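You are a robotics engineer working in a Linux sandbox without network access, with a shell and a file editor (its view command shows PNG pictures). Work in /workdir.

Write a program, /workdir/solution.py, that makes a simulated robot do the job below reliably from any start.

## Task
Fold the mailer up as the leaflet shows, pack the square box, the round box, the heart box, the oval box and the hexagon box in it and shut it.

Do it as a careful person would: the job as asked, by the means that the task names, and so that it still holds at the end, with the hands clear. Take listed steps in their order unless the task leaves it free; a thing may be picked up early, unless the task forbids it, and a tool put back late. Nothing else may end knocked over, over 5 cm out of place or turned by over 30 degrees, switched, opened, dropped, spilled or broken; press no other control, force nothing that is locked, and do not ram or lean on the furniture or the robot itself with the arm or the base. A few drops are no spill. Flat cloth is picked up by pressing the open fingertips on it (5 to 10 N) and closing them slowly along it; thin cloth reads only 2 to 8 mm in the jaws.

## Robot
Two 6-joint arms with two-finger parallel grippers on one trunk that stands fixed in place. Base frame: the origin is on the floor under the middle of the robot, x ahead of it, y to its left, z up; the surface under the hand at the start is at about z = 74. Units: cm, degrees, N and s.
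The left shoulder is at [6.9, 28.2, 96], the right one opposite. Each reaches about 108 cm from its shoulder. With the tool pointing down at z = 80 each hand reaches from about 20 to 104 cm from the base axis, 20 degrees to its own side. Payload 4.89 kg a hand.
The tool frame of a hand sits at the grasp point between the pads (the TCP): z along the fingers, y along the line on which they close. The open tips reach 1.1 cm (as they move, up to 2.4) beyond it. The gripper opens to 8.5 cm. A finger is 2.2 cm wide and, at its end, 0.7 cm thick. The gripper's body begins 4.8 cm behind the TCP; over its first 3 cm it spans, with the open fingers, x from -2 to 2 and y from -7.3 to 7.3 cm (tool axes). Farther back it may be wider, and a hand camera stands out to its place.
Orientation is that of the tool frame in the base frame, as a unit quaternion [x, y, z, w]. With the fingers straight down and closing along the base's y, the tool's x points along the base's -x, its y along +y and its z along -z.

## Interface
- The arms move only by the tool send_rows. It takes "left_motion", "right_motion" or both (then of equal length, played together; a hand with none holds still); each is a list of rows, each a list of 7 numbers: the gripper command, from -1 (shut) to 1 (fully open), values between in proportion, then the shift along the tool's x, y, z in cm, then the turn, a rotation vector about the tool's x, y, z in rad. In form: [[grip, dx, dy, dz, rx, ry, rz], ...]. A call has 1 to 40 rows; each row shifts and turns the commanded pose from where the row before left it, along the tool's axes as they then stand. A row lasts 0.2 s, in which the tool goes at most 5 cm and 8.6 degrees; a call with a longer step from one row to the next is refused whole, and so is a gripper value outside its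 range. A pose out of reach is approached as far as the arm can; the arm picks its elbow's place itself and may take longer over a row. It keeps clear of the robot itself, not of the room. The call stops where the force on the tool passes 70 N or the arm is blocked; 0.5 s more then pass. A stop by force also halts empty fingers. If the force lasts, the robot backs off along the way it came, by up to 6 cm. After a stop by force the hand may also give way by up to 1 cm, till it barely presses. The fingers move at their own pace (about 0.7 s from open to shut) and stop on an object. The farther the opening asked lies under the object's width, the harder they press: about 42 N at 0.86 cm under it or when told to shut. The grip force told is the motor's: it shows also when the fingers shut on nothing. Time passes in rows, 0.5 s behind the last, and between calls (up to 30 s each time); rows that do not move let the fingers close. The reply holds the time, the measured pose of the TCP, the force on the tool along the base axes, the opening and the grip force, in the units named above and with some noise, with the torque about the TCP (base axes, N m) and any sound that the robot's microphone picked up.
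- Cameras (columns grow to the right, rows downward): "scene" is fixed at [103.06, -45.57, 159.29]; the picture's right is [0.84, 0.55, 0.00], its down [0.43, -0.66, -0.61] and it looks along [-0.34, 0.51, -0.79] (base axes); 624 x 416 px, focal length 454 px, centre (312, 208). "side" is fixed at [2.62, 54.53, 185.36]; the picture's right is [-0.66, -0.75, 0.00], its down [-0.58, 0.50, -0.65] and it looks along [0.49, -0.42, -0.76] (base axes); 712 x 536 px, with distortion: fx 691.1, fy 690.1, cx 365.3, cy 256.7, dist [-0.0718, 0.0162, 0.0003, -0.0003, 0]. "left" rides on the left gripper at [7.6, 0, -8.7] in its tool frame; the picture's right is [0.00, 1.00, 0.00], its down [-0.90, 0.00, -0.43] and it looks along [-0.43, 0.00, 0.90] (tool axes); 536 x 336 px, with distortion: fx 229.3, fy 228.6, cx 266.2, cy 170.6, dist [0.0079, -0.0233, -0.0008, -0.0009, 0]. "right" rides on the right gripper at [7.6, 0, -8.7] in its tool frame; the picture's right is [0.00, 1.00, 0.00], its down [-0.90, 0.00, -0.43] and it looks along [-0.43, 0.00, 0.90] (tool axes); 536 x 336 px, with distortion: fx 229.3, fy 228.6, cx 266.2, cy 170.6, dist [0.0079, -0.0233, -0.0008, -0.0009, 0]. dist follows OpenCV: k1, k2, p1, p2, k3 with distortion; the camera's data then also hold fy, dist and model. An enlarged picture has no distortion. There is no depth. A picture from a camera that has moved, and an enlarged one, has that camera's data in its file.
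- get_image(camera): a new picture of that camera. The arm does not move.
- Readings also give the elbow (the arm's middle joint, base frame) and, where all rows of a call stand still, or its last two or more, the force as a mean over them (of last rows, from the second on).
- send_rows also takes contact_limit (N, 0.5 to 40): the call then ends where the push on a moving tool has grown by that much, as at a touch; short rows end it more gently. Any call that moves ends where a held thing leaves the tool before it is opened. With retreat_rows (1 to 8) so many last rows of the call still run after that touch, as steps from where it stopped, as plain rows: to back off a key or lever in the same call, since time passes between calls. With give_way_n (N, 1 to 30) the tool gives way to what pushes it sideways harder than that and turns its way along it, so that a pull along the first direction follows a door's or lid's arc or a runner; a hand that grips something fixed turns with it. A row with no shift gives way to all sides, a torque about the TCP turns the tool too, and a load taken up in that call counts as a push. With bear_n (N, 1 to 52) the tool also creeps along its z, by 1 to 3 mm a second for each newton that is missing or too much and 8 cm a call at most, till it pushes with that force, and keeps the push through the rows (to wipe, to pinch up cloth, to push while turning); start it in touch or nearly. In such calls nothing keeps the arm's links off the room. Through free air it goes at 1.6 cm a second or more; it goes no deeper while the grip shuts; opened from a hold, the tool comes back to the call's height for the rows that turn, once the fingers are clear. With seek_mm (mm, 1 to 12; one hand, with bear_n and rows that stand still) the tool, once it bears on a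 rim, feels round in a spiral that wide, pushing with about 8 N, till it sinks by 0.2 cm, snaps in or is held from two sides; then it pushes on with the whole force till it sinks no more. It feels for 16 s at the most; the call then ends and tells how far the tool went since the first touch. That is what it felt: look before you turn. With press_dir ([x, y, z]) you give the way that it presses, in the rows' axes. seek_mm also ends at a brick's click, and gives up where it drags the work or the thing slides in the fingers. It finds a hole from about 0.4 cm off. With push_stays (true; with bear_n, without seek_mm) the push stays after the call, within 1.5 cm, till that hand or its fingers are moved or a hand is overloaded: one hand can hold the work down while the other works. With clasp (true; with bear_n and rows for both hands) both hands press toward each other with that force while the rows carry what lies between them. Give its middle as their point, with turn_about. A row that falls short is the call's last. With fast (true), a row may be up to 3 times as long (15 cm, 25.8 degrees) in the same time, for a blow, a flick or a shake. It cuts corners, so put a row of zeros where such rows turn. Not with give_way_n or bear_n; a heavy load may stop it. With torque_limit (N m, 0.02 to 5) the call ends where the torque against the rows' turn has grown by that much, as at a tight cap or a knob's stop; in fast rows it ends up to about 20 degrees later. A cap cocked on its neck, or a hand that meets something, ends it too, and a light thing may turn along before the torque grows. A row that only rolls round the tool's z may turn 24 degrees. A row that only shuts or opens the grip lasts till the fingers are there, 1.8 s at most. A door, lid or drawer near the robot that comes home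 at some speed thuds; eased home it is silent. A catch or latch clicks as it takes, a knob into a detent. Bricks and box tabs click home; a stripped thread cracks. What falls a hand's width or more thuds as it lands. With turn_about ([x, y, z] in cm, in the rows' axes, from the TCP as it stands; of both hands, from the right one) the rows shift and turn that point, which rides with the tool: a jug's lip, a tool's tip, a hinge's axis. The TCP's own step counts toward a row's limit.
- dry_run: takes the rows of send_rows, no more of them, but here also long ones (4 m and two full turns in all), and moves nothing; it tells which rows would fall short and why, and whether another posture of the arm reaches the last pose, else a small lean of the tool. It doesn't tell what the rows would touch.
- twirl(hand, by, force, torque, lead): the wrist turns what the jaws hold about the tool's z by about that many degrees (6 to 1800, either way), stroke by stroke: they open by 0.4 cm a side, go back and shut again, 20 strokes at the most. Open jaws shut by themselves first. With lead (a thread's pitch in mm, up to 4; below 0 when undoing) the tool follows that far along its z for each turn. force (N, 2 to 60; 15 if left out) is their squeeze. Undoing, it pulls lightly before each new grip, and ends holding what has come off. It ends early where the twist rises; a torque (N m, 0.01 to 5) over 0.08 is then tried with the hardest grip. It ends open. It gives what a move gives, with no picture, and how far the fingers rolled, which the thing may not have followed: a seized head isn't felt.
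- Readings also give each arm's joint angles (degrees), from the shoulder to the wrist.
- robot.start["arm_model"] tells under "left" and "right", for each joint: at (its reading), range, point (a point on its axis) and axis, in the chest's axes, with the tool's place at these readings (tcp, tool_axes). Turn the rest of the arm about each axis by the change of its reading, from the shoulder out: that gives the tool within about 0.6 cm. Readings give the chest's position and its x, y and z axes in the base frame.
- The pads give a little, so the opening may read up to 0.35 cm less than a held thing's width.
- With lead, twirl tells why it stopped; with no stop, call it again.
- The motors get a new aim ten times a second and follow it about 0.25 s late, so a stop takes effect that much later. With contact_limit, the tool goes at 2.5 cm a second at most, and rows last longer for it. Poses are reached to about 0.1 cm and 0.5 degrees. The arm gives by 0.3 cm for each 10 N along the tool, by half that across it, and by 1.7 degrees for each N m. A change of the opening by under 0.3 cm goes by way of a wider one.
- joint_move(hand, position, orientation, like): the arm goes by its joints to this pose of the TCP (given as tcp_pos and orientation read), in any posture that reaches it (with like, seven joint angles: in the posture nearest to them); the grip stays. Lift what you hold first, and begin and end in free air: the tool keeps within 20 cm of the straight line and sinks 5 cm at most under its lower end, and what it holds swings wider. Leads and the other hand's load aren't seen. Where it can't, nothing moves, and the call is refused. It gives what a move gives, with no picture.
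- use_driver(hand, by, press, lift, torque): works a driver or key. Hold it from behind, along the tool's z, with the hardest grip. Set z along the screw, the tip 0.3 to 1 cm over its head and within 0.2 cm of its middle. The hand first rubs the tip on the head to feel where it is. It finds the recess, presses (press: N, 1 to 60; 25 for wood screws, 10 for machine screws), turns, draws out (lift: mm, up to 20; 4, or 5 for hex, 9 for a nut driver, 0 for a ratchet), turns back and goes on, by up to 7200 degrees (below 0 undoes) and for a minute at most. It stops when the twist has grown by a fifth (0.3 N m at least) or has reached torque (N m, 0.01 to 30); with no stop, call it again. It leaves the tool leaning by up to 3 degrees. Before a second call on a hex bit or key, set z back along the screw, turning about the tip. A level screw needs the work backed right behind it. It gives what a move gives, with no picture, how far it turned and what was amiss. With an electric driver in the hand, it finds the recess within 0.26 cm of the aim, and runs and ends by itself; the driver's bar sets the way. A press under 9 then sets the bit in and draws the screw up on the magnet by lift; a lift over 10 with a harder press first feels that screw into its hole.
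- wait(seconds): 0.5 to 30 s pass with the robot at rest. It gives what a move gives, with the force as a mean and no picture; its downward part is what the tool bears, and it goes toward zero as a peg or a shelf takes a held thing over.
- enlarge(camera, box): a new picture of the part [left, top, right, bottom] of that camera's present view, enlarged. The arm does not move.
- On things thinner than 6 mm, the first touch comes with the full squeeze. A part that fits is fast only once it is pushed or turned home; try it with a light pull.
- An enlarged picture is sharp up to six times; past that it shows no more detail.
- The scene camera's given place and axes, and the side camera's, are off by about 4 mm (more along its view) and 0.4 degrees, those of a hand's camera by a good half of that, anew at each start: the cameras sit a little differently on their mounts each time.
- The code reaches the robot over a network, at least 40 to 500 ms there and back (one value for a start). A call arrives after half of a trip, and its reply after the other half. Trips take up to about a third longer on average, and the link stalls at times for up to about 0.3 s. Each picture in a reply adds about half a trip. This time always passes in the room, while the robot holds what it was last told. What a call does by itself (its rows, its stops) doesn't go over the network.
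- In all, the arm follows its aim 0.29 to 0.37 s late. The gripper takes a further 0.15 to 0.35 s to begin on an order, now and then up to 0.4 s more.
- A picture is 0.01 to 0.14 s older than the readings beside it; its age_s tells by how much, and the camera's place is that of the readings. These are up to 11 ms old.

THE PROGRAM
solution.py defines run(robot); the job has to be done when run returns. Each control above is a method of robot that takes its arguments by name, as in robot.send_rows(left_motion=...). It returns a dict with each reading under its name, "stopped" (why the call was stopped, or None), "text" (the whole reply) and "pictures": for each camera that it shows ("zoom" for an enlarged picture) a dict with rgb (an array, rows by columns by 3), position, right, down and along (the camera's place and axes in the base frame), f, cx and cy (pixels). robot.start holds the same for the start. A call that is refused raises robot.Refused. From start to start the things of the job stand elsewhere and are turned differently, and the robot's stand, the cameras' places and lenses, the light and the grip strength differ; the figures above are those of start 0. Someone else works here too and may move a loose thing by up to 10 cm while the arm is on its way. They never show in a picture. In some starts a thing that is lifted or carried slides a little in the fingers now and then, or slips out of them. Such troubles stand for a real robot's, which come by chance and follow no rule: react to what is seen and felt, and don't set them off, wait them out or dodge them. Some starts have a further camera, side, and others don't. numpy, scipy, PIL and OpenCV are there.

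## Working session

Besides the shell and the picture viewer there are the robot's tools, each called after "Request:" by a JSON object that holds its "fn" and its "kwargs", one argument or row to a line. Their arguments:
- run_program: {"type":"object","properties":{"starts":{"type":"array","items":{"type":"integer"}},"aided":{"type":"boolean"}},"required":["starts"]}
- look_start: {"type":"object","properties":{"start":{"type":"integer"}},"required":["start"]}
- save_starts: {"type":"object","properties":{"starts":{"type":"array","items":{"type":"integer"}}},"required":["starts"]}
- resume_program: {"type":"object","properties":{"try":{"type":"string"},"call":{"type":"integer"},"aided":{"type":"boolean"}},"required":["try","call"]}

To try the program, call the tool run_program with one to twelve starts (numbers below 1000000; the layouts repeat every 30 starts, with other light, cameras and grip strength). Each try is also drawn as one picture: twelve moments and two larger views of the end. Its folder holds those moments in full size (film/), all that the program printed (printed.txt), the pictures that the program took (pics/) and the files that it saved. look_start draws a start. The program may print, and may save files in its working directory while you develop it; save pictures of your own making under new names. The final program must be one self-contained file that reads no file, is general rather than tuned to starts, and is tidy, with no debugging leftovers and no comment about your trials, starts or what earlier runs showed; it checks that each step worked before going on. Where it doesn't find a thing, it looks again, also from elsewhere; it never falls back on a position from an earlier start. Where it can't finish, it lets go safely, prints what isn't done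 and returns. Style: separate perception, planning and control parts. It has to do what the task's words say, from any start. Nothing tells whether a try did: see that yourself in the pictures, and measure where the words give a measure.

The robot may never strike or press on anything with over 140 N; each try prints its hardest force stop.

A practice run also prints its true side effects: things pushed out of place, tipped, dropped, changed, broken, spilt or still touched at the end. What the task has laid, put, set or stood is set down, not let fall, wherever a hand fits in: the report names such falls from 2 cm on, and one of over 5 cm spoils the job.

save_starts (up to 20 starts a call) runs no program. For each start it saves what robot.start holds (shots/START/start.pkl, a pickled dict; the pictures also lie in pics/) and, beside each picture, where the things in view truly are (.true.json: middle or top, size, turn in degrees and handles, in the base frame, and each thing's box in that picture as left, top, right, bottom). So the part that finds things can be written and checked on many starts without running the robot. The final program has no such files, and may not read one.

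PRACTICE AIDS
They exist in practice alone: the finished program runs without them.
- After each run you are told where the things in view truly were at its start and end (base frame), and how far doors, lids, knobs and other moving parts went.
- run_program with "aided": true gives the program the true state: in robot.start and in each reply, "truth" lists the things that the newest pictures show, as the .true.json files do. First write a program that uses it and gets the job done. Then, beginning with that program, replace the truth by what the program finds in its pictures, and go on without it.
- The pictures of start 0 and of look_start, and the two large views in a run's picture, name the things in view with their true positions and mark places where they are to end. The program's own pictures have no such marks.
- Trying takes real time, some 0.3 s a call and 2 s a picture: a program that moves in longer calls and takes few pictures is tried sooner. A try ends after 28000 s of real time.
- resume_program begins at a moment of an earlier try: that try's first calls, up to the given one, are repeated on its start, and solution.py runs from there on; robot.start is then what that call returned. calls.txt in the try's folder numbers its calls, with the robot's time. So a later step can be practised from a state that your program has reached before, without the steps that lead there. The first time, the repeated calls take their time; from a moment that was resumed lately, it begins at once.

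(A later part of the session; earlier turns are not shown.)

Request:
{"fn": "run_program", "kwargs": {
  "starts": [28,27,21,74,23],
  "aided": true
}}

```text
start 28: the program ran to its end; ended at 802 s after 276 calls; force stops 0; side effects: none; picture: runs/075_start28/film.png
truly, at the start (base frame, cm): mailer middle [76.3, -9.1, 74.1], turned -3.0 degrees; square box middle [94.3, -28.0, 75.5], turned 176.0 degrees; mailer inside top [76.3, -9.0, 74.3], turned -3.0 degrees; round box middle [74.5, 26.4, 75.5], turned -62.0 degrees; heart box middle [66.6, -35.6, 75.3], turned -25.0 degrees; oval box middle [85.4, 27.7, 75.4], turned -170.0 degrees; hexagon box middle [75.6, -40.0, 75.5], turned -43.0 degrees; mailer left lid wing middle [67.0, 9.6, 74.1], turned to 0.0 degrees (shut 90.0, open 0.0); mailer inner wall middle [75.5, -23.1, 74.1], turned to 0.0 degrees (shut 90.0, open 0.0); mailer wall top middle [75.6, -20.7, 74.1], turned to -0.0 degrees (shut 90.0, open 0.0); mailer front wall middle [75.8, -18.3, 74.1], turned to -0.0 degrees (shut 90.0, open 0.0); mailer left back ear middle [65.6, 0.6, 74.1], turned to 0.0 degrees (shut 90.0, open 0.0); mailer left front ear middle [64.6, -17.9, 74.1], turned to -0.0 degrees (shut 90.0, open 0.0); mailer lid flap middle [77.7, 17.0, 74.1], turned to 0.0 degrees (shut 90.0, open 0.0); mailer lid middle [77.2, 8.8, 74.1], turned to 0.0 degrees (shut 90.0, open 0.0); mailer right front ear middle [86.9, -19.1, 74.1], turned to -0.0 degrees (shut 90.0, open 0.0)
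truly, at the end (base frame, cm): mailer middle [68.6, -9.4, 74.1], turned -1.0 degrees; square box middle [94.3, -28.0, 75.5], turned 176.0 degrees; mailer inside top [68.6, -9.2, 74.3], turned -1.0 degrees; round box middle [74.5, 26.4, 75.5], turned -62.0 degrees; heart box middle [66.6, -35.6, 75.3], turned -25.0 degrees; oval box middle [85.4, 27.7, 75.4], turned -170.0 degrees; hexagon box middle [75.6, -40.0, 75.5], turned -43.0 degrees; mailer wall top middle [68.5, -16.2, 78.3], turned to 89.8 degrees (shut 90.0, open 0.0); mailer left front ear middle [61.9, -16.1, 76.2], turned to 89.5 degrees (shut 90.0, open 0.0); mailer front wall middle [68.5, -16.5, 76.2], turned to 89.3 degrees (shut 90.0, open 0.0); mailer inner wall middle [68.5, -15.8, 76.2], turned to 89.2 degrees (shut 90.0, open 0.0); mailer lid flap middle [68.5, -15.4, 76.6], turned to 86.3 degrees (shut 90.0, open 0.0); mailer right front ear middle [75.1, -16.3, 76.2], turned to 89.5 degrees (shut 90.0, open 0.0); mailer lid middle [68.6, -8.6, 78.2], turned to 93.0 degrees (shut 90.0, open 0.0); mailer left side middle [59.4, -9.2, 76.2], turned to 89.4 degrees (shut 90.0, open 0.0); mailer left lid wing middle [60.0, -8.8, 76.7], turned to 94.4 degrees (shut 90.0, open 0.0)
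truly, parts that move: mailer left lid wing turns from 90 (shut) to 0 (open) degrees: 0 at the start, -0.2 to 164.1 on the way, 94.4 at the end; mailer inner wall turns from 90 (shut) to 0 (open) degrees: 0 at the start, 0 to 122 on the way, 89.2 at the end; mailer wall top turns from 90 (shut) to 0 (open) degrees: -0 at the start, -0 to 95.6 on the way, 89.8 at the end; mailer front wall turns from 90 (shut) to 0 (open) degrees: -0 at the start, -0.1 to 90.7 on the way, 89.3 at the end; mailer left back ear turns from 90 (shut) to 0 (open) degrees: 0 at the start, -30.5 to 139.2 on the way, 84.9 at the end; mailer left front ear turns from 90 (shut) to 0 (open) degrees: -0 at the start, -30.5 to 140.3 on the way, 89.5 at the end; mailer lid flap turns from 90 (shut) to 0 (open) degrees: 0 at the start, -0.1 to 131.2 on the way, 86.3 at the end; mailer lid turns from 90 (shut) to 0 (open) degrees: 0 at the start, -29.3 to 93 on the way, 93 at the end
0 find the things: call 24 t=57 fw=0 iw=0 l=0 lf=0 lfe=0 llw=0 ls=0 rfe=0 wt=0 dM=[0.09 0.01] 0.1
1 raise the sides: call 78 t=205 fw=0 iw=0 l=0 lf=0 lfe=-14 ls=87 rfe=-22 rs=89 wt=1 dM=[ 0.06 -0.01] 0.4
2 fold the ears in: call 111 t=311 fw=0 iw=0 l=0 lf=0 lfe=80 ls=84 rfe=78 rs=83 wt=1 dM=[0.01 0.02] 0.5
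3 fold the front wall over: call 171 t=464 fw=89 iw=85 l=0 lf=0 lfe=90 ls=90 rfe=90 rs=90 wt=95 dM=[0.02 0.04] -0.3
4 fold the wings and the flap: call 219 t=595 fw=89 iw=86 l=0 lf=76 lfe=90 llw=98 rfe=90 rlw=97 wt=93 dM=[ 0.01 -0.04] 0.3
5 raise the back wall: call 247 t=677 fw=91 iw=89 l=-1 lf=75 lfe=91 ls=89 rfe=91 rs=89 wt=90 dM=[0.06 0.08] -0.9
6 shut the lid: call 275 t=794 fw=89 iw=89 l=93 lf=86 lfe=90 llw=94 rfe=90 rlw=97 wt=90 dM=[-0.12 -0.  ] -0.2
cpu 41 t 801.9

start 27: the program ran to its end; ended at 797 s after 267 calls; force stops 0; side effects: none; picture: runs/075_start27/film.png
truly, at the start (base frame, cm): mailer middle [81.1, -6.4, 74.1], turned 0.0 degrees; square box middle [73.6, -33.3, 75.5], turned 23.0 degrees; mailer inside top [81.1, -6.2, 74.3], turned 0.0 degrees; round box middle [92.9, 29.2, 75.5], turned -178.0 degrees; heart box middle [85.3, -40.7, 75.3], turned 73.0 degrees; oval box middle [67.3, 27.4, 75.4], turned -159.0 degrees; hexagon box middle [91.7, -29.5, 75.5], turned -127.0 degrees; mailer left front ear middle [70.0, -15.8, 74.1], turned to -0.0 degrees (shut 90.0, open 0.0); mailer left side middle [69.9, -6.4, 74.1], turned to 0.0 degrees (shut 90.0, open 0.0); mailer left lid wing middle [70.8, 11.8, 74.1], turned to 0.0 degrees (shut 90.0, open 0.0); mailer inner wall middle [81.2, -20.3, 74.1], turned to 0.0 degrees (shut 90.0, open 0.0); mailer wall top middle [81.2, -18.0, 74.1], turned to -0.0 degrees (shut 90.0, open 0.0); mailer front wall middle [81.2, -15.6, 74.1], turned to -0.0 degrees (shut 90.0, open 0.0); mailer left back ear middle [69.9, 2.7, 74.1], turned to 0.0 degrees (shut 90.0, open 0.0); mailer lid flap middle [81.0, 19.8, 74.1], turned to 0.0 degrees (shut 90.0, open 0.0); mailer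 lid middle [81.1, 11.5, 74.1], turned to 0.0 degrees (shut 90.0, open 0.0)
truly, at the end (base frame, cm): mailer middle [68.3, -8.9, 74.1], turned 0.0 degrees; square box middle [73.6, -33.3, 75.5], turned 23.0 degrees; mailer inside top [68.3, -8.8, 74.3], turned 0.0 degrees; round box middle [92.9, 29.2, 75.5], turned -178.0 degrees; heart box middle [85.3, -40.7, 75.3], turned 73.0 degrees; oval box middle [67.3, 27.4, 75.4], turned -159.0 degrees; hexagon box middle [91.7, -29.5, 75.5], turned -127.0 degrees; mailer wall top middle [68.3, -15.8, 78.2], turned to 93.0 degrees (shut 90.0, open 0.0); mailer left front ear middle [61.7, -15.8, 76.2], turned to 89.5 degrees (shut 90.0, open 0.0); mailer front wall middle [68.3, -16.1, 76.2], turned to 89.3 degrees (shut 90.0, open 0.0); mailer inner wall middle [68.3, -15.4, 76.2], turned to 86.0 degrees (shut 90.0, open 0.0); mailer lid flap middle [68.3, -15.0, 76.5], turned to 85.7 degrees (shut 90.0, open 0.0); mailer right front ear middle [74.9, -15.8, 76.2], turned to 89.5 degrees (shut 90.0, open 0.0); mailer lid middle [68.3, -8.2, 78.2], turned to 93.7 degrees (shut 90.0, open 0.0); mailer left side middle [59.1, -9.0, 76.2], turned to 89.5 degrees (shut 90.0, open 0.0); mailer left lid wing middle [59.7, -8.5, 76.6], turned to 93.7 degrees (shut 90.0, open 0.0)
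truly, parts that move: mailer left front ear turns from 90 (shut) to 0 (open) degrees: -0 at the start, -48.6 to 143.9 on the way, 89.5 at the end; mailer left side turns from 90 (shut) to 0 (open) degrees: 0 at the start, -2.9 to 151.4 on the way, 89.5 at the end; mailer left lid wing turns from 90 (shut) to 0 (open) degrees: 0 at the start, 0 to 165 on the way, 93.7 at the end; mailer inner wall turns from 90 (shut) to 0 (open) degrees: 0 at the start, -0.2 to 109.5 on the way, 86 at the end; mailer wall top turns from 90 (shut) to 0 (open) degrees: -0 at the start, -0 to 96.1 on the way, 93 at the end; mailer front wall turns from 90 (shut) to 0 (open) degrees: -0 at the start, -0 to 90.6 on the way, 89.3 at the end; mailer left back ear turns from 90 (shut) to 0 (open) degrees: 0 at the start, -48.5 to 143.7 on the way, 85.3 at the end; mailer lid flap turns from 90 (shut) to 0 (open) degrees: 0 at the start, 0 to 130.2 on the way, 85.7 at the end
0 find the things: call 24 t=59 fw=0 iw=0 l=0 lf=0 lfe=0 llw=0 ls=0 wt=0 dM=[ 0.01 -0.06] -0.1
1 raise the sides: call 69 t=186 fw=0 iw=0 l=0 lf=0 lfe=-25 ls=90 rfe=-13 rs=87 wt=0 dM=[ 0.06 -0.02] 0.6
2 fold the ears in: call 102 t=297 fw=0 iw=0 l=0 lf=0 lfe=83 ls=82 rfe=79 rs=85 wt=0 dM=[ 0.07 -0.  ] 0.6
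3 fold the front wall over: call 161 t=450 fw=89 iw=85 l=0 lf=0 lfe=90 ls=90 rfe=90 rs=90 wt=95 dM=[ 0.04 -0.02] -0.1
4 fold the wings and the flap: call 208 t=582 fw=89 iw=86 l=0 lf=75 lfe=90 llw=99 rfe=90 rlw=96 wt=93 dM=[-0.05  0.02] -0.3
5 raise the back wall: call 237 t=670 fw=91 iw=86 l=0 lf=75 lfe=90 ls=90 rfe=91 rs=90 wt=93 dM=[-0.07  0.01] -0.6
6 shut the lid: call 265 t=786 fw=89 iw=86 l=94 lf=86 lfe=90 llw=94 rfe=90 rlw=96 wt=93 dM=[-0.11  0.06] -0.2
FAILED in shut the lid call 267 Hitch('the left hand fell short of its aim')
cpu 42 t 797.0

start 21: the program ran to its end; ended at 824 s after 297 calls; force stops 0; side effects: none; picture: runs/075_start21/film.png
truly, at the start (base frame, cm): mailer middle [75.5, -1.4, 74.1], turned -3.0 degrees; square box middle [65.3, -30.4, 75.5], turned 103.0 degrees; mailer inside top [75.5, -1.3, 74.3], turned -3.0 degrees; round box middle [81.4, 35.3, 75.5], turned -136.0 degrees; heart box middle [91.6, -33.0, 75.3], turned 35.0 degrees; oval box middle [88.4, 29.0, 75.4], turned -81.0 degrees; hexagon box middle [80.6, -23.4, 75.5], turned -75.0 degrees; mailer left lid wing middle [66.1, 17.2, 74.1], turned to 0.0 degrees (shut 90.0, open 0.0); mailer left front ear middle [63.8, -10.3, 74.1], turned to -0.0 degrees (shut 90.0, open 0.0); mailer left back ear middle [64.7, 8.2, 74.1], turned to 0.0 degrees (shut 90.0, open 0.0); mailer inner wall middle [74.8, -15.4, 74.1], turned to 0.0 degrees (shut 90.0, open 0.0); mailer lid flap middle [76.7, 24.7, 74.1], turned to 0.0 degrees (shut 90.0, open 0.0); mailer wall top middle [74.9, -13.0, 74.1], turned to -0.0 degrees (shut 90.0, open 0.0); mailer lid middle [76.3, 16.5, 74.1], turned to 0.0 degrees (shut 90.0, open 0.0); mailer front wall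 middle [75.0, -10.7, 74.1], turned to -0.0 degrees (shut 90.0, open 0.0); mailer left side middle [64.2, -0.9, 74.1], turned to 0.0 degrees (shut 90.0, open 0.0)
truly, at the end (base frame, cm): mailer middle [68.8, -8.8, 74.1], turned -1.0 degrees; square box middle [65.6, -33.5, 75.5], turned 101.0 degrees; mailer inside top [68.8, -8.7, 74.3], turned -1.0 degrees; round box middle [81.4, 35.3, 75.5], turned -136.0 degrees; heart box middle [91.6, -33.0, 75.3], turned 35.0 degrees; oval box middle [88.4, 29.0, 75.4], turned -81.0 degrees; hexagon box middle [80.4, -32.0, 75.5], turned -82.0 degrees; mailer wall top middle [68.6, -15.7, 78.3], turned to 89.6 degrees (shut 90.0, open 0.0); mailer front wall middle [68.6, -16.0, 76.2], turned to 89.3 degrees (shut 90.0, open 0.0); mailer inner wall middle [68.6, -15.3, 76.2], turned to 89.4 degrees (shut 90.0, open 0.0); mailer lid flap middle [68.6, -14.9, 76.7], turned to 86.6 degrees (shut 90.0, open 0.0); mailer right front ear middle [75.2, -15.8, 76.2], turned to 89.5 degrees (shut 90.0, open 0.0); mailer lid middle [68.8, -8.1, 78.3], turned to 92.6 degrees (shut 90.0, open 0.0); mailer left lid wing middle [60.2, -8.2, 76.8], turned to 94.8 degrees (shut 90.0, open 0.0); mailer left side middle [59.6, -8.6, 76.2], turned to 89.4 degrees (shut 90.0, open 0.0); mailer right lid wing middle [77.3, -8.6, 76.8], turned to 96.6 degrees (shut 90.0, open 0.0)
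truly, parts that move: mailer left lid wing turns from 90 (shut) to 0 (open) degrees: 0 at the start, -0.2 to 164.9 on the way, 94.8 at the end; mailer left front ear turns from 90 (shut) to 0 (open) degrees: -0 at the start, -44 to 141.9 on the way, 89.5 at the end; mailer left back ear turns from 90 (shut) to 0 (open) degrees: 0 at the start, -43.9 to 139.5 on the way, 84.8 at the end; mailer inner wall turns from 90 (shut) to 0 (open) degrees: 0 at the start, -0.2 to 123.9 on the way, 89.4 at the end; mailer lid flap turns from 90 (shut) to 0 (open) degrees: 0 at the start, -0.1 to 133.2 on the way, 86.6 at the end; mailer wall top turns from 90 (shut) to 0 (open) degrees: -0 at the start, -0 to 95.4 on the way, 89.6 at the end; mailer lid turns from 90 (shut) to 0 (open) degrees: 0 at the start, -28.9 to 92.7 on the way, 92.6 at the end; mailer front wall turns from 90 (shut) to 0 (open) degrees: -0 at the start, -0 to 90.8 on the way, 89.3 at the end
0 find the things: call 24 t=56 fw=0 iw=0 l=0 lbe=0 lf=0 lfe=0 llw=0 rlw=0 wt=0 dM=[ 0.08 -0.01] -0.2
1 raise the sides: call 97 t=236 fw=0 iw=0 l=0 lf=0 lfe=-22 ls=89 rfe=-13 rs=87 wt=0 dM=[ 0.01 -0.02] 0.1
2 fold the ears in: call 130 t=340 fw=0 iw=0 l=0 lf=0 lfe=82 ls=85 rfe=79 rs=82 wt=0 dM=[-0.02 -0.04] 0.1
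3 fold the front wall over: call 192 t=491 fw=89 iw=85 l=0 lf=0 lfe=90 ls=90 rfe=90 rs=90 wt=95 dM=[ 0.03 -0.03] -0.4
4 fold the wings and the flap: call 240 t=620 fw=89 iw=86 l=0 lf=76 lfe=90 rfe=90 rlw=97 rs=90 wt=93 dM=[ 0.02 -0.03] 0.1
5 raise the back wall: call 268 t=702 fw=91 iw=89 lbe=85 lf=76 lfe=91 ls=89 rfe=91 rs=89 wt=90 dM=[-0.06  0.05] -0.2
6 shut the lid: call 296 t=816 fw=89 iw=89 l=93 lf=87 lfe=90 llw=95 rfe=90 rlw=97 wt=90 dM=[0.06 0.06] 0.4
cpu 42 t 824.1

start 74: the program ran to its end; ended at 807 s after 297 calls; force stops 0; side effects: none; picture: runs/075_start74/film.png
truly, at the start (base frame, cm): mailer middle [76.0, -5.9, 74.1], turned 19.0 degrees; square box middle [79.9, -27.2, 75.5], turned 158.0 degrees; mailer inside top [76.0, -5.8, 74.3], turned 19.0 degrees; round box middle [70.4, 27.3, 75.5], turned 149.0 degrees; heart box middle [70.6, -30.1, 75.3], turned 144.0 degrees; oval box middle [87.2, 16.8, 75.4], turned 125.0 degrees; hexagon box middle [91.2, -33.0, 75.5], turned 38.0 degrees; mailer lid flap middle [67.7, 18.9, 74.1], turned to 0.0 degrees (shut 90.0, open 0.0); mailer left front ear middle [68.4, -18.4, 74.1], turned to -0.0 degrees (shut 90.0, open 0.0); mailer left lid wing middle [60.5, 8.1, 74.1], turned to 0.0 degrees (shut 90.0, open 0.0); mailer lid middle [70.3, 11.1, 74.1], turned to 0.0 degrees (shut 90.0, open 0.0); mailer inner wall middle [80.5, -19.2, 74.1], turned to 0.0 degrees (shut 90.0, open 0.0); mailer wall top middle [79.7, -16.9, 74.1], turned to -0.0 degrees (shut 90.0, open 0.0); mailer front wall middle [79.0, -14.7, 74.1], turned to -0.0 degrees (shut 90.0, open 0.0); mailer right lid wing middle [80.0, 14.6, 74.1], turned to 0.0 degrees (shut 90.0, open 0.0); mailer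 back wall middle [73.1, 2.8, 74.1], turned to -0.0 degrees (shut 90.0, open 0.0)
truly, at the end (base frame, cm): mailer middle [68.9, -8.8, 74.1], turned 0.0 degrees; square box middle [80.5, -32.1, 75.5], turned 155.0 degrees; mailer inside top [68.9, -8.6, 74.3], turned 0.0 degrees; round box middle [70.4, 27.3, 75.5], turned 149.0 degrees; heart box middle [70.6, -30.1, 75.3], turned 144.0 degrees; oval box middle [87.2, 16.8, 75.4], turned 125.0 degrees; hexagon box middle [91.2, -33.0, 75.5], turned 38.0 degrees; mailer wall top middle [68.9, -15.6, 78.3], turned to 89.2 degrees (shut 90.0, open 0.0); mailer left front ear middle [62.3, -15.6, 76.2], turned to 89.5 degrees (shut 90.0, open 0.0); mailer front wall middle [68.9, -16.0, 76.2], turned to 89.3 degrees (shut 90.0, open 0.0); mailer inner wall middle [68.9, -15.2, 76.2], turned to 89.8 degrees (shut 90.0, open 0.0); mailer lid flap middle [68.9, -14.8, 76.7], turned to 86.3 degrees (shut 90.0, open 0.0); mailer right front ear middle [75.5, -15.6, 76.2], turned to 89.5 degrees (shut 90.0, open 0.0); mailer lid middle [68.9, -8.1, 78.3], turned to 92.9 degrees (shut 90.0, open 0.0); mailer left side middle [59.8, -8.7, 76.2], turned to 89.4 degrees (shut 90.0, open 0.0); mailer left lid wing middle [60.3, -8.3, 76.7], turned to 93.5 degrees (shut 90.0, open 0.0)
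truly, parts that move: mailer lid flap turns from 90 (shut) to 0 (open) degrees: 0 at the start, -0.1 to 129.2 on the way, 86.3 at the end; mailer left front ear turns from 90 (shut) to 0 (open) degrees: -0 at the start, -44 to 137.9 on the way, 89.5 at the end; mailer left lid wing turns from 90 (shut) to 0 (open) degrees: 0 at the start, -0.3 to 165.2 on the way, 93.5 at the end; mailer lid turns from 90 (shut) to 0 (open) degrees: 0 at the start, -27.2 to 92.9 on the way, 92.9 at the end; mailer inner wall turns from 90 (shut) to 0 (open) degrees: 0 at the start, -0.1 to 121.6 on the way, 89.8 at the end; mailer wall top turns from 90 (shut) to 0 (open) degrees: -0 at the start, -0 to 95.6 on the way, 89.2 at the end; mailer front wall turns from 90 (shut) to 0 (open) degrees: -0 at the start, -0.1 to 90.8 on the way, 89.3 at the end; mailer right lid wing turns from 90 (shut) to 0 (open) degrees: 0 at the start, 0 to 159.1 on the way, 94.6 at the end
0 find the things: call 24 t=53 fw=0 iw=0 l=0 lf=0 lfe=0 llw=0 ls=0 rlw=0 wt=0 dM=[-0.05 -0.09] 0.5
1 raise the sides: call 94 t=230 fw=0 iw=0 l=0 lf=0 lfe=-22 ls=89 rfe=-14 rs=87 wt=0 dM=[-0.09 -0.1 ] 0.4
2 fold the ears in: call 128 t=333 fw=0 iw=0 l=0 lf=0 lfe=79 ls=84 rfe=81 rs=82 wt=0 dM=[-0.03 -0.11] 0.4
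3 fold the front wall over: call 189 t=480 fw=89 iw=85 l=0 lf=0 lfe=90 ls=90 rfe=90 rs=90 wt=94 dM=[-0.09 -0.06] -0.5
4 fold the wings and the flap: call 238 t=606 fw=89 iw=86 l=0 lf=74 lfe=90 llw=99 rfe=90 rlw=95 wt=93 dM=[-0.09 -0.03] 0.2
5 raise the back wall: call 268 t=686 fw=90 iw=90 l=-4 lf=74 lfe=90 ls=89 rfe=90 rs=89 wt=91 dM=[-0.15 -0.02] 0.0
6 shut the lid: call 296 t=799 fw=89 iw=90 l=93 lf=86 lfe=90 llw=94 rfe=90 rlw=95 wt=89 dM=[-0.23 -0.1 ] -0.0
cpu 50 t 807.0

start 23: the program ran to its end; ended at 748 s after 284 calls; force stops 0; side effects: none; picture: runs/075_start23/film.png
truly, at the start (base frame, cm): mailer middle [82.7, 4.2, 74.1], turned -166.0 degrees; square box middle [76.0, -27.4, 75.5], turned 45.0 degrees; mailer inside top [82.8, 4.0, 74.3], turned -166.0 degrees; round box middle [71.5, 33.2, 75.5], turned 41.0 degrees; heart box middle [77.2, -36.5, 75.3], turned 13.0 degrees; oval box middle [90.6, 41.5, 75.4], turned 124.0 degrees; hexagon box middle [90.8, -32.0, 75.5], turned -104.0 degrees; mailer inner wall middle [79.5, 17.8, 74.1], turned to 0.0 degrees (shut 90.0, open 0.0); mailer wall top middle [80.0, 15.5, 74.1], turned to -0.0 degrees (shut 90.0, open 0.0); mailer front wall middle [80.6, 13.2, 74.1], turned to -0.0 degrees (shut 90.0, open 0.0); mailer right front ear middle [69.6, 10.7, 74.1], turned to -0.0 degrees (shut 90.0, open 0.0); mailer left front ear middle [91.4, 16.0, 74.1], turned to -0.0 degrees (shut 90.0, open 0.0); mailer right side middle [71.8, 1.6, 74.1], turned to 0.0 degrees (shut 90.0, open 0.0); mailer right lid wing middle [77.0, -15.9, 74.1], turned to 0.0 degrees (shut 90.0, open 0.0); mailer left side middle [93.6, 6.8, 74.1], turned to 0.0 degrees (shut 90.0, open 0.0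); mailer right back ear middle [74.0, -7.3, 74.1], turned to 0.0 degrees (shut 90.0, open 0.0)
truly, at the end (base frame, cm): mailer middle [74.0, 9.3, 74.1], turned -179.0 degrees; square box middle [70.0, -29.1, 75.5], turned 44.0 degrees; mailer inside top [74.0, 9.2, 74.3], turned -179.0 degrees; round box middle [71.5, 33.2, 75.5], turned 41.0 degrees; heart box middle [77.2, -36.5, 75.3], turned 13.0 degrees; oval box middle [90.6, 41.5, 75.4], turned 124.0 degrees; hexagon box middle [90.8, -32.0, 75.5], turned -104.0 degrees; mailer right front ear middle [67.2, 16.0, 76.2], turned to 89.5 degrees (shut 90.0, open 0.0); mailer wall top middle [73.8, 16.2, 78.3], turned to 89.8 degrees (shut 90.0, open 0.0); mailer front wall middle [73.8, 16.5, 76.2], turned to 89.3 degrees (shut 90.0, open 0.0); mailer inner wall middle [73.8, 15.8, 76.2], turned to 89.2 degrees (shut 90.0, open 0.0); mailer lid flap middle [73.8, 15.4, 76.0], turned to 87.3 degrees (shut 90.0, open 0.0); mailer left front ear middle [80.4, 16.3, 76.2], turned to 89.5 degrees (shut 90.0, open 0.0); mailer right side middle [64.8, 9.1, 76.2], turned to 89.4 degrees (shut 90.0, open 0.0); mailer right lid wing middle [65.4, 8.8, 76.4], turned to 95.5 degrees (shut 90.0, open 0.0); mailer lid middle [74.0, 8.8, 77.9], turned to 92.9 degrees (shut 90.0, open 0.0)
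truly, parts that move: mailer inner wall turns from 90 (shut) to 0 (open) degrees: 0 at the start, -0.2 to 113.1 on the way, 89.2 at the end; mailer wall top turns from 90 (shut) to 0 (open) degrees: -0 at the start, -0 to 95.5 on the way, 89.8 at the end; mailer front wall turns from 90 (shut) to 0 (open) degrees: -0 at the start, -0 to 90.6 on the way, 89.3 at the end; mailer right front ear turns from 90 (shut) to 0 (open) degrees: -0 at the start, -27.9 to 141.9 on the way, 89.5 at the end; mailer left front ear turns from 90 (shut) to 0 (open) degrees: -0 at the start, -37.8 to 136.4 on the way, 89.5 at the end; mailer right side turns from 90 (shut) to 0 (open) degrees: 0 at the start, 0 to 146.5 on the way, 89.4 at the end; mailer right lid wing turns from 90 (shut) to 0 (open) degrees: 0 at the start, 0 to 165.6 on the way, 95.5 at the end; mailer left side turns from 90 (shut) to 0 (open) degrees: 0 at the start, 0 to 148.8 on the way, 89.4 at the end
0 find the things: call 24 t=50 fw=0 iw=0 lf=0 rfe=0 rlw=0 wt=0 dM=[-0.04  0.  ] 0.5
1 raise the sides: call 85 t=198 fw=0 iw=0 l=0 lf=0 lfe=-18 ls=88 rfe=-13 rs=87 wt=0 dM=[-0.02  0.03] -0.4
2 fold the ears in: call 120 t=298 fw=0 iw=0 l=0 lf=0 lfe=78 ls=81 rfe=81 rs=84 wt=0 dM=[-0.04  0.02] 0.5
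3 fold the front wall over: call 180 t=437 fw=89 iw=85 l=0 lf=0 lfe=90 ls=90 rfe=90 rs=90 wt=95 dM=[-0.07  0.01] 0.7
4 fold the wings and the flap: call 227 t=555 fw=89 iw=86 l=0 lf=74 lfe=90 llw=98 rfe=90 rlw=99 wt=93 dM=[-0.03 -0.  ] -0.0
5 raise the back wall: call 255 t=630 fw=91 iw=89 l=-1 lf=74 lfe=91 ls=89 rfe=91 rs=89 wt=90 dM=[-0.06 -0.09] 0.8
6 shut the lid: call 283 t=740 fw=89 iw=89 l=93 lf=87 lfe=90 llw=98 rfe=90 rlw=96 wt=90 dM=[-0.25 -0.07] 0.3
cpu 40 t 747.6
```

```bash
cd /workdir && tail -40 runs/075_start27/log.txt; ls runs | tail -15
```

```text
[233] 663 r2 p=[-0.04 -6.06  7.88] e=[-0.04  0.18  0.07] F=[ 0.19 -0.7  -1.2 ] o=0.0/24
[234] 665 r5 p=[-0.04 -6.05  6.71] e=[-0.04  0.19  0.46] F=[-1.91 -0.58  9.8 ] o=0.0/23
[235] 666 r3 p=[-0.04 -6.01  6.69] e=[-0.    0.24  0.99] F=[-1.6  -0.28 20.  ] o=0.0/23
[236] 668 r3 p=[-0.04 -5.98  6.65] e=[0.03 0.28 1.19] F=[-3.   -0.17 23.2 ] o=0.0/23
[237] 670 r3 p=[-0.05 -5.98  6.63] e=[0.08 0.28 1.32] F=[-0.41 -0.7  25.8 ] o=0.0/23
5 raise the back wall: call 237 t=670 fw=91 iw=86 l=0 lf=75 lfe=90 ls=90 rfe=91 rs=90 wt=93 dM=[-0.07  0.01] -0.6
==== 6 shut the lid (call 237)
[238] 672 r7 p=[-0.11 -8.29  7.74] e=[-0.11  0.08  0.03] F=[-0.1  0.4 -0.1] o=0.0/24
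[239] 674 r2 p=[-0.13 -8.31  7.71] e=[-0.13  0.06  0.  ] F=[ 0.1 -0.   0. ] o=0.0/24
[240] 675 r2 p=[ 0.01 -8.4   7.72] e=[ 0.01 -0.03  0.01] F=[-0.31 -0.5   0.3 ] o=0.0/24
[241] 677 r3 p=[ 0.11 -8.25  7.17] e=[0.11 0.12 0.06] F=[ 0.6  -0.01  0.  ] o=0.0/24
[242] 678 r4 p=[ 0.   -8.34  6.54] e=[0.   0.03 0.33] F=[-0.38  1.4   5.7 ] o=0.0/23
[243] 681 l8 p=[ 1.04 28.82 23.08] e=[ 1.04 -0.46 -0.22] F=[-0.2  0.   0.3] o=0.0/27
[244] 683 l6 p=[ 0.29 24.65  8.14] e=[ 0.29 -0.25 -0.39] F=[ 0.1 -0.4 -0.9] o=0.0/27
[245] 692 l37 p=[-0.1   1.44 10.66] e=[-0.1  -0.19 -0.37] F=[-0.28  1.6   0.7 ] o=0.0/27
[246] 694 l4 p=[-0.14  0.92  9.78] e=[-0.14 -0.11 -0.26] F=[1.23 2.89 2.6 ] o=0.0/23
[247] 695 l3 p=[-0.21  0.66  9.18] e=[-0.21 -0.08 -0.27] F=[1.43 2.48 3.2 ] o=0.0/24
[248] 697 r2 p=[-0.06 -8.32  7.15] e=[-0.06  0.05  0.04] F=[-0.22 -1.5   0.1 ] o=0.0/23
[249] 699 r4 p=[ 0.05 -7.23  7.22] e=[0.05 0.14 0.11] F=[-0.53 -2.49 -0.4 ] o=0.0/23
[250] 700 r4 p=[ 0.17 -7.22  6.72] e=[0.17 0.16 0.51] F=[-2.92 -1.77  6.5 ] o=0.0/23
[251] 702 l4 p=[-0.13  0.29  8.43] e=[-0.13 -0.14 -0.25] F=[-0.28  1.6   2.5 ] o=0.0/23
[252] 704 l3 p=[-0.16  0.15  8.08] e=[-0.16 -0.14 -0.12] F=[-0.26  3.9   5.6 ] o=0.0/23
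[253] 706 l3 p=[-0.14  0.09  7.95] e=[-0.14 -0.11  0.07] F=[-1.34  5.41  9.5 ] o=0.0/23
[254] 708 l0 p=[-0.16 -0.09  7.51] e=[-0.16 -0.29 -0.37] F=[0.11 1.3  1.2 ] o=0.0/27
[254] 708 r8 p=[  0.04 -15.56  12.22] e=[0.04 0.01 0.11] F=[-0.21 -0.6  -0.9 ] o=0.0/24
[255] 710 l3 p=[-0.24 -0.23  6.92] e=[-0.24 -0.29 -0.31] F=[ 0.31  0.6  -0.2 ] o=0.0/27
[256] 711 l3 p=[-0.23 -0.22  6.58] e=[-0.23 -0.21 -0.16] F=[-0.1 -0.4  3.5] o=0.0/23
[257] 713 l3 p=[-0.22 -0.26  6.55] e=[-0.22 -0.2   0.31] F=[-3.19  0.53 12.1 ] o=0.0/23
[258] 715 l5 p=[-0.18 -0.26  6.49] e=[-0.18 -0.18  1.09] F=[-8.04  5.69 29.6 ] o=0.0/23
[261] 780 l12 p=[-0.3   0.15  7.81] e=[-0.3  -0.13 -0.39] F=[ 1.21  0.99 -0.4 ] o=0.0/27
[262] 784 l11 p=[ 0.74 14.05 22.61] e=[ 0.74 -0.18 -0.33] F=[ 0.3  0.3 -0.5] o=0.0/26
[263] 786 l9 p=[ 1.02 20.75 20.98] e=[ 1.02 -0.25 -0.41] F=[-0.  -0.1  0.6] o=8.53/0
[263] 786 r9 p=[ 0.16 -5.   21.33] e=[ 0.16  0.   -0.06] F=[-0.9   0.01  0.9 ] o=8.53/0
   FIT [264, 265] q=0.99 [68.35 -8.93  0.11] d=[ 0.08  0.07 -0.5 ] {} | fw=89 iw=86 l=94 lf=86 lfe=90 llw=94 rfe=90 rlw=96 wt=93 dM=[-0.05  0.03] -0.1
   FIT [264, 265] q=0.97 [68.41 -8.96  0.22] d=[ 0.06 -0.03  0.11] {'back wall': 86, 'lid': 90} | fw=89 iw=86 l=94 lf=86 lfe=90 llw=94 rfe=90 rlw=96 wt=93 dM=[-0.11  0.06] -0.2
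6 shut the lid: call 265 t=786 fw=89 iw=86 l=94 lf=86 lfe=90 llw=94 rfe=90 rlw=96 wt=93 dM=[-0.11  0.06] -0.2
[266] 795 l15 p=[-4.44 50.81 25.94] e=[ 1.77 -0.18 -0.06] F=[ 0.7 -0.3 -0.2] o=8.53/0
[266] 795 r15 p=[ -6.58 -32.83  26.04] e=[-0.05  0.18  0.04] F=[-0.  -0.8  0. ] o=8.53/0
FAILED in shut the lid call 267 Hitch('the left hand fell short of its aim')
cpu 42 t 797.0
071_start21
071_start27
071_start28
072_start27
073_start21
073_start27
074_start20
074_start24
074_start27
074_start28
075_start21
075_start23
075_start27
075_start28
075_start74
```

```bash
cd /workdir && cat src/d_control.py
```

```text
# =============================================================================
# Control
# =============================================================================

class Hitch(Failure):
    """Something went amiss that a new look and a new try may mend."""


class Blocked(Hitch):
    """The fingers cannot get to where they should."""


class Arms:
    """Turns poses into rows, and keeps track of the poses that the robot was told."""

    MAX_ROWS = 40

    def __init__(self, robot):
        self.robot = robot
        self.reading = robot.start
        self.aims = {hand: self.measured(hand) for hand in HANDS}
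        self.clicks = 0
        self.carrying = None    # the grasp, while a box is in a hand

    def measured(self, hand):
        axes = Rotation.from_quat(self.reading[hand + '_orientation']).as_matrix()
        return Pose(vec(*self.reading[hand + '_tcp_pos']), axes, self.reading[hand + '_opening'])

    def force(self, hand):
        return vec(*self.reading[hand + '_wrist_force'])

    def resync(self, hand):
        self.aims[hand] = self.measured(hand)._replace(opening=self.aims[hand].opening)

    def _interpolate(self, hand, way, step, swing):
        poses, last = [], self.aims[hand]
        for pose in way:
            pose = Pose(*(old if new is None else new for old, new in zip(last, pose)))
            shift = pose.place - last.place
            rotation = Rotation.from_matrix(last.axes.T @ pose.axes).as_rotvec(degrees=True)
            count = int(np.ceil(max(np.linalg.norm(shift) / step, np.linalg.norm(rotation) / swing, 0.1) - 1e-6))
            for part in np.arange(1, count + 1) / count:
                axes = last.axes @ Rotation.from_rotvec(rotation * part, degrees=True).as_matrix()
                poses.append(Pose(last.place + shift * part, axes, pose.opening))
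            last = pose
        return poses

    def _row(self, hand, pose):
        last, self.aims[hand] = self.aims[hand], pose
        row = np.r_[np.clip(2 * pose.opening / OPEN - 1, -1, 1), (pose.place - last.place) @ last.axes,
                    Rotation.from_matrix(last.axes.T @ pose.axes).as_rotvec()]
        return row.round(7).tolist()

    def move(self, ways, step=4., swing=8., rest=0, touch=None):
        """Lead hands through their poses; True if a touch ended it."""
        paths = {hand: self._interpolate(hand, way, step, swing) for hand, way in ways.items()}
        count = max(map(len, paths.values())) + rest
        options = {'contact_limit': touch} if touch else {}
        for first in range(0, count, self.MAX_ROWS):
            span = range(first, min(first + self.MAX_ROWS, count))
            rows = {hand + '_motion': [self._row(hand, path[min(i, len(path) - 1)]) for i in span]
                    for hand, path in paths.items()}
            self.reading = self.robot.send_rows(**rows, **options)
            self.clicks += sum(line.count('click') for line in self.reading['text'].splitlines()
                               if line.startswith('heard'))
            stopped = self.reading['stopped']
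            if not stopped:
                continue
            told = {hand: paths.get(hand, [self.aims[hand]]) for hand in HANDS}
            for hand in HANDS:
                self.resync(hand)
            if 'held thing' in stopped and not self.carrying:
                # Only card has sprung out of the jaws: both hands take up again what they were doing.
                done = first + int(re.search(r'row (\d+)', stopped)[1])
                return self.move({hand: path[min(done, len(path) - 1):] for hand, path in told.items()},
                                 step, swing, rest, touch)
            if touch and 'held thing' not in stopped:
                return True
            raise Hitch(stopped)
        late = self._late(ways)
        if late:
            self.reading = self.robot.wait(seconds=0.8)
            late = self._late(late)
        for hand in late:
            self.resync(hand)
        if late:
            raise Hitch(f'the {late[0]} hand fell short of its aim')
        return False

    def _late(self, hands):
        """Those hands that are farther from their aims than the force on them explains."""
        return [hand for hand in hands if np.linalg.norm(self.measured(hand).place - self.aims[hand].place)
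                > 1.2 + np.linalg.norm(self.force(hand)) / 12]


class Hand:
    """One gripper with its camera."""

    def __init__(self, arms, name):
        self.arms, self.name = arms, name
        self.camera = Camera(name)
        self.table = None

    @property
    def aim(self):
        return self.arms.aims[self.name]

    @property
    def pose(self):
        return self.arms.measured(self.name)

    @property
    def force(self):
        return self.arms.force(self.name)

    @property
    def holding(self):
        return self.pose.opening - self.aim.opening > SQUEEZE / 3

    def move(self, *way, **options):
        return self.arms.move({self.name: way}, **options)

    def route(self, goal, height=9):
        return route(self.name, self.aim, goal, height, self.table)

    def travel(self, goal, height=9, **options):
        return self.move(*self.route(goal, height), **options)

    def jaws(self, opening):
        return self.move(Pose(opening=opening))

    def grip(self, widest, narrowest):
        """Close in steps on a box, which may turn in the jaws as they do."""
        while widest > narrowest:
            self.jaws(widest - SQUEEZE)
            widest = self.pose.opening
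            if widest - self.aim.opening > 0.65 * SQUEEZE:
                return True
        return False

    def pause(self, seconds):
        self.move(Pose(), rest=int(5 * seconds))

    def trim(self):
        """In free air, take out what the tool lacks of its aim."""
        goal = self.aim
        self.move(Pose(), rest=1)
        self.arms.resync(self.name)
        self.move(goal, rest=1)

    def lower(self, pose):
        """Come down gently where nothing should be in the way."""
        if self.move(pose, step=0.5, touch=7):
            raise Blocked('something is in the way of the fingers')

    def press(self, tool, spot, force, level=CARD):
        """Hold the card down at a spot, with no push to any side."""
        self.travel(tool.at((*spot, 6), SHUT))
        self.lower(tool.at((*spot, level + 1)))
        self.move(tool.at((*spot, level - force / 50)), step=0.7, rest=2)
        for _ in range(4):
            excess = self.force - force * Z
            if abs(excess[2]) < 0.15 * force and np.hypot(*excess[:2]) < 4:
                break
            self.move(Pose(self.aim.place + excess / (50, 50, 33)), rest=2)

    def look(self):
        picture = self.arms.robot.get_image(camera=self.name)['pictures'][self.name]
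        return View(self.camera, picture, self.pose.opening > OPEN - 0.3)


def travel_together(goals, height=9):
    arms = next(iter(goals)).arms
    arms.move({hand.name: hand.route(goal, height) for hand, goal in goals.items()}, rest=1)


def pry(hand, tool, hinge, outward, depth, push, angle):
    """Lift a flat panel by the friction of a fingertip on its edge, which leaves a gap under it."""
    def at(r, z):
        return tool.at(hinge + outward * r + Z * z, SHUT)

    def felt():
        return hand.force @ tool.frame.axes @ outward, hand.force[2], tool.point(hand.pose)[2]

    hand.travel(at(depth + 0.7, 5))
    hand.lower(at(depth + 0.7, 1))
    for push in push + np.arange(3) * 2:
        r, z = depth + 0.7, -0.2
        for _ in range(3):
            hand.move(at(r, z), step=0.5, rest=2)
            _, down, height = felt()
            if down > 3.5 or height < -0.25:
                break
            z -= (6 - down) / 30
        r = depth - 0.3
        for _ in range(6):
            hand.move(at(r, z), step=0.4, rest=2)
            inward, down, height = felt()
            if abs(inward - push) < 2.5 and down < 5.5 and (down > 1.5 or height < -0.1):
                break
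            r += np.clip((inward - push) / 28, -0.4, 0.4)
            z += np.clip((down - 4) / 30, -0.15, 0.15) * (height > -0.25)
        arm = depth - 0.5
        hand.move(*[at(r - arm + arm * cosd(a), z + arm * sind(a)) for a in np.linspace(0, angle + 4, 8)[1:]],
                  step=0.7, rest=2)
        caught = felt()[0] > 3
        hand.move(at(depth + 0.5, arm * sind(angle)), at(depth + 0.5, 1), step=1.5)
        hand.move(at(depth + 0.5, 0.2), step=0.4)
        if caught:
            return
    raise Hitch('the edge of the card slips off the fingertip')


def fold(hand, tool, hinge, outward, depth, angle, seconds):
    """Slide under a raised panel, bend it over to an angle and hold it there, so that the crease sets."""
    def at(r, z):
        return tool.at(hinge + outward * (r - 0.2) + Z * z, SHUT)

    def on_face(a):
        return at((depth - 0.8) * cosd(a) + 0.15 * sind(a), 0.15 + (depth - 0.8) * sind(a) - 0.15 * cosd(a))

    ramp = ((22, 0.2), (35, 0.27 * depth), (45, 0.44 * depth), (55, 0.58 * depth), (70, 0.68 * depth))
    hand.move(*[at(depth * cosd(a) + 0.15 * sind(a), z) for a, z in ramp],
              *map(on_face, np.linspace(90, angle - 12, int((angle - 90) / 8))), step=0.6, rest=1)
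    lack = hand.aim.place - hand.pose.place     # a millimetre here is two degrees at the crease
    hand.move(Pose(on_face(angle).place + lack), step=0.3, rest=int(5 * seconds))
    hand.move(*map(on_face, np.linspace(angle, 90, 4)), at(0.6 * depth, depth - 0.6),
              at(0.6 * depth + 0.5, depth + 2), step=1.5)
```

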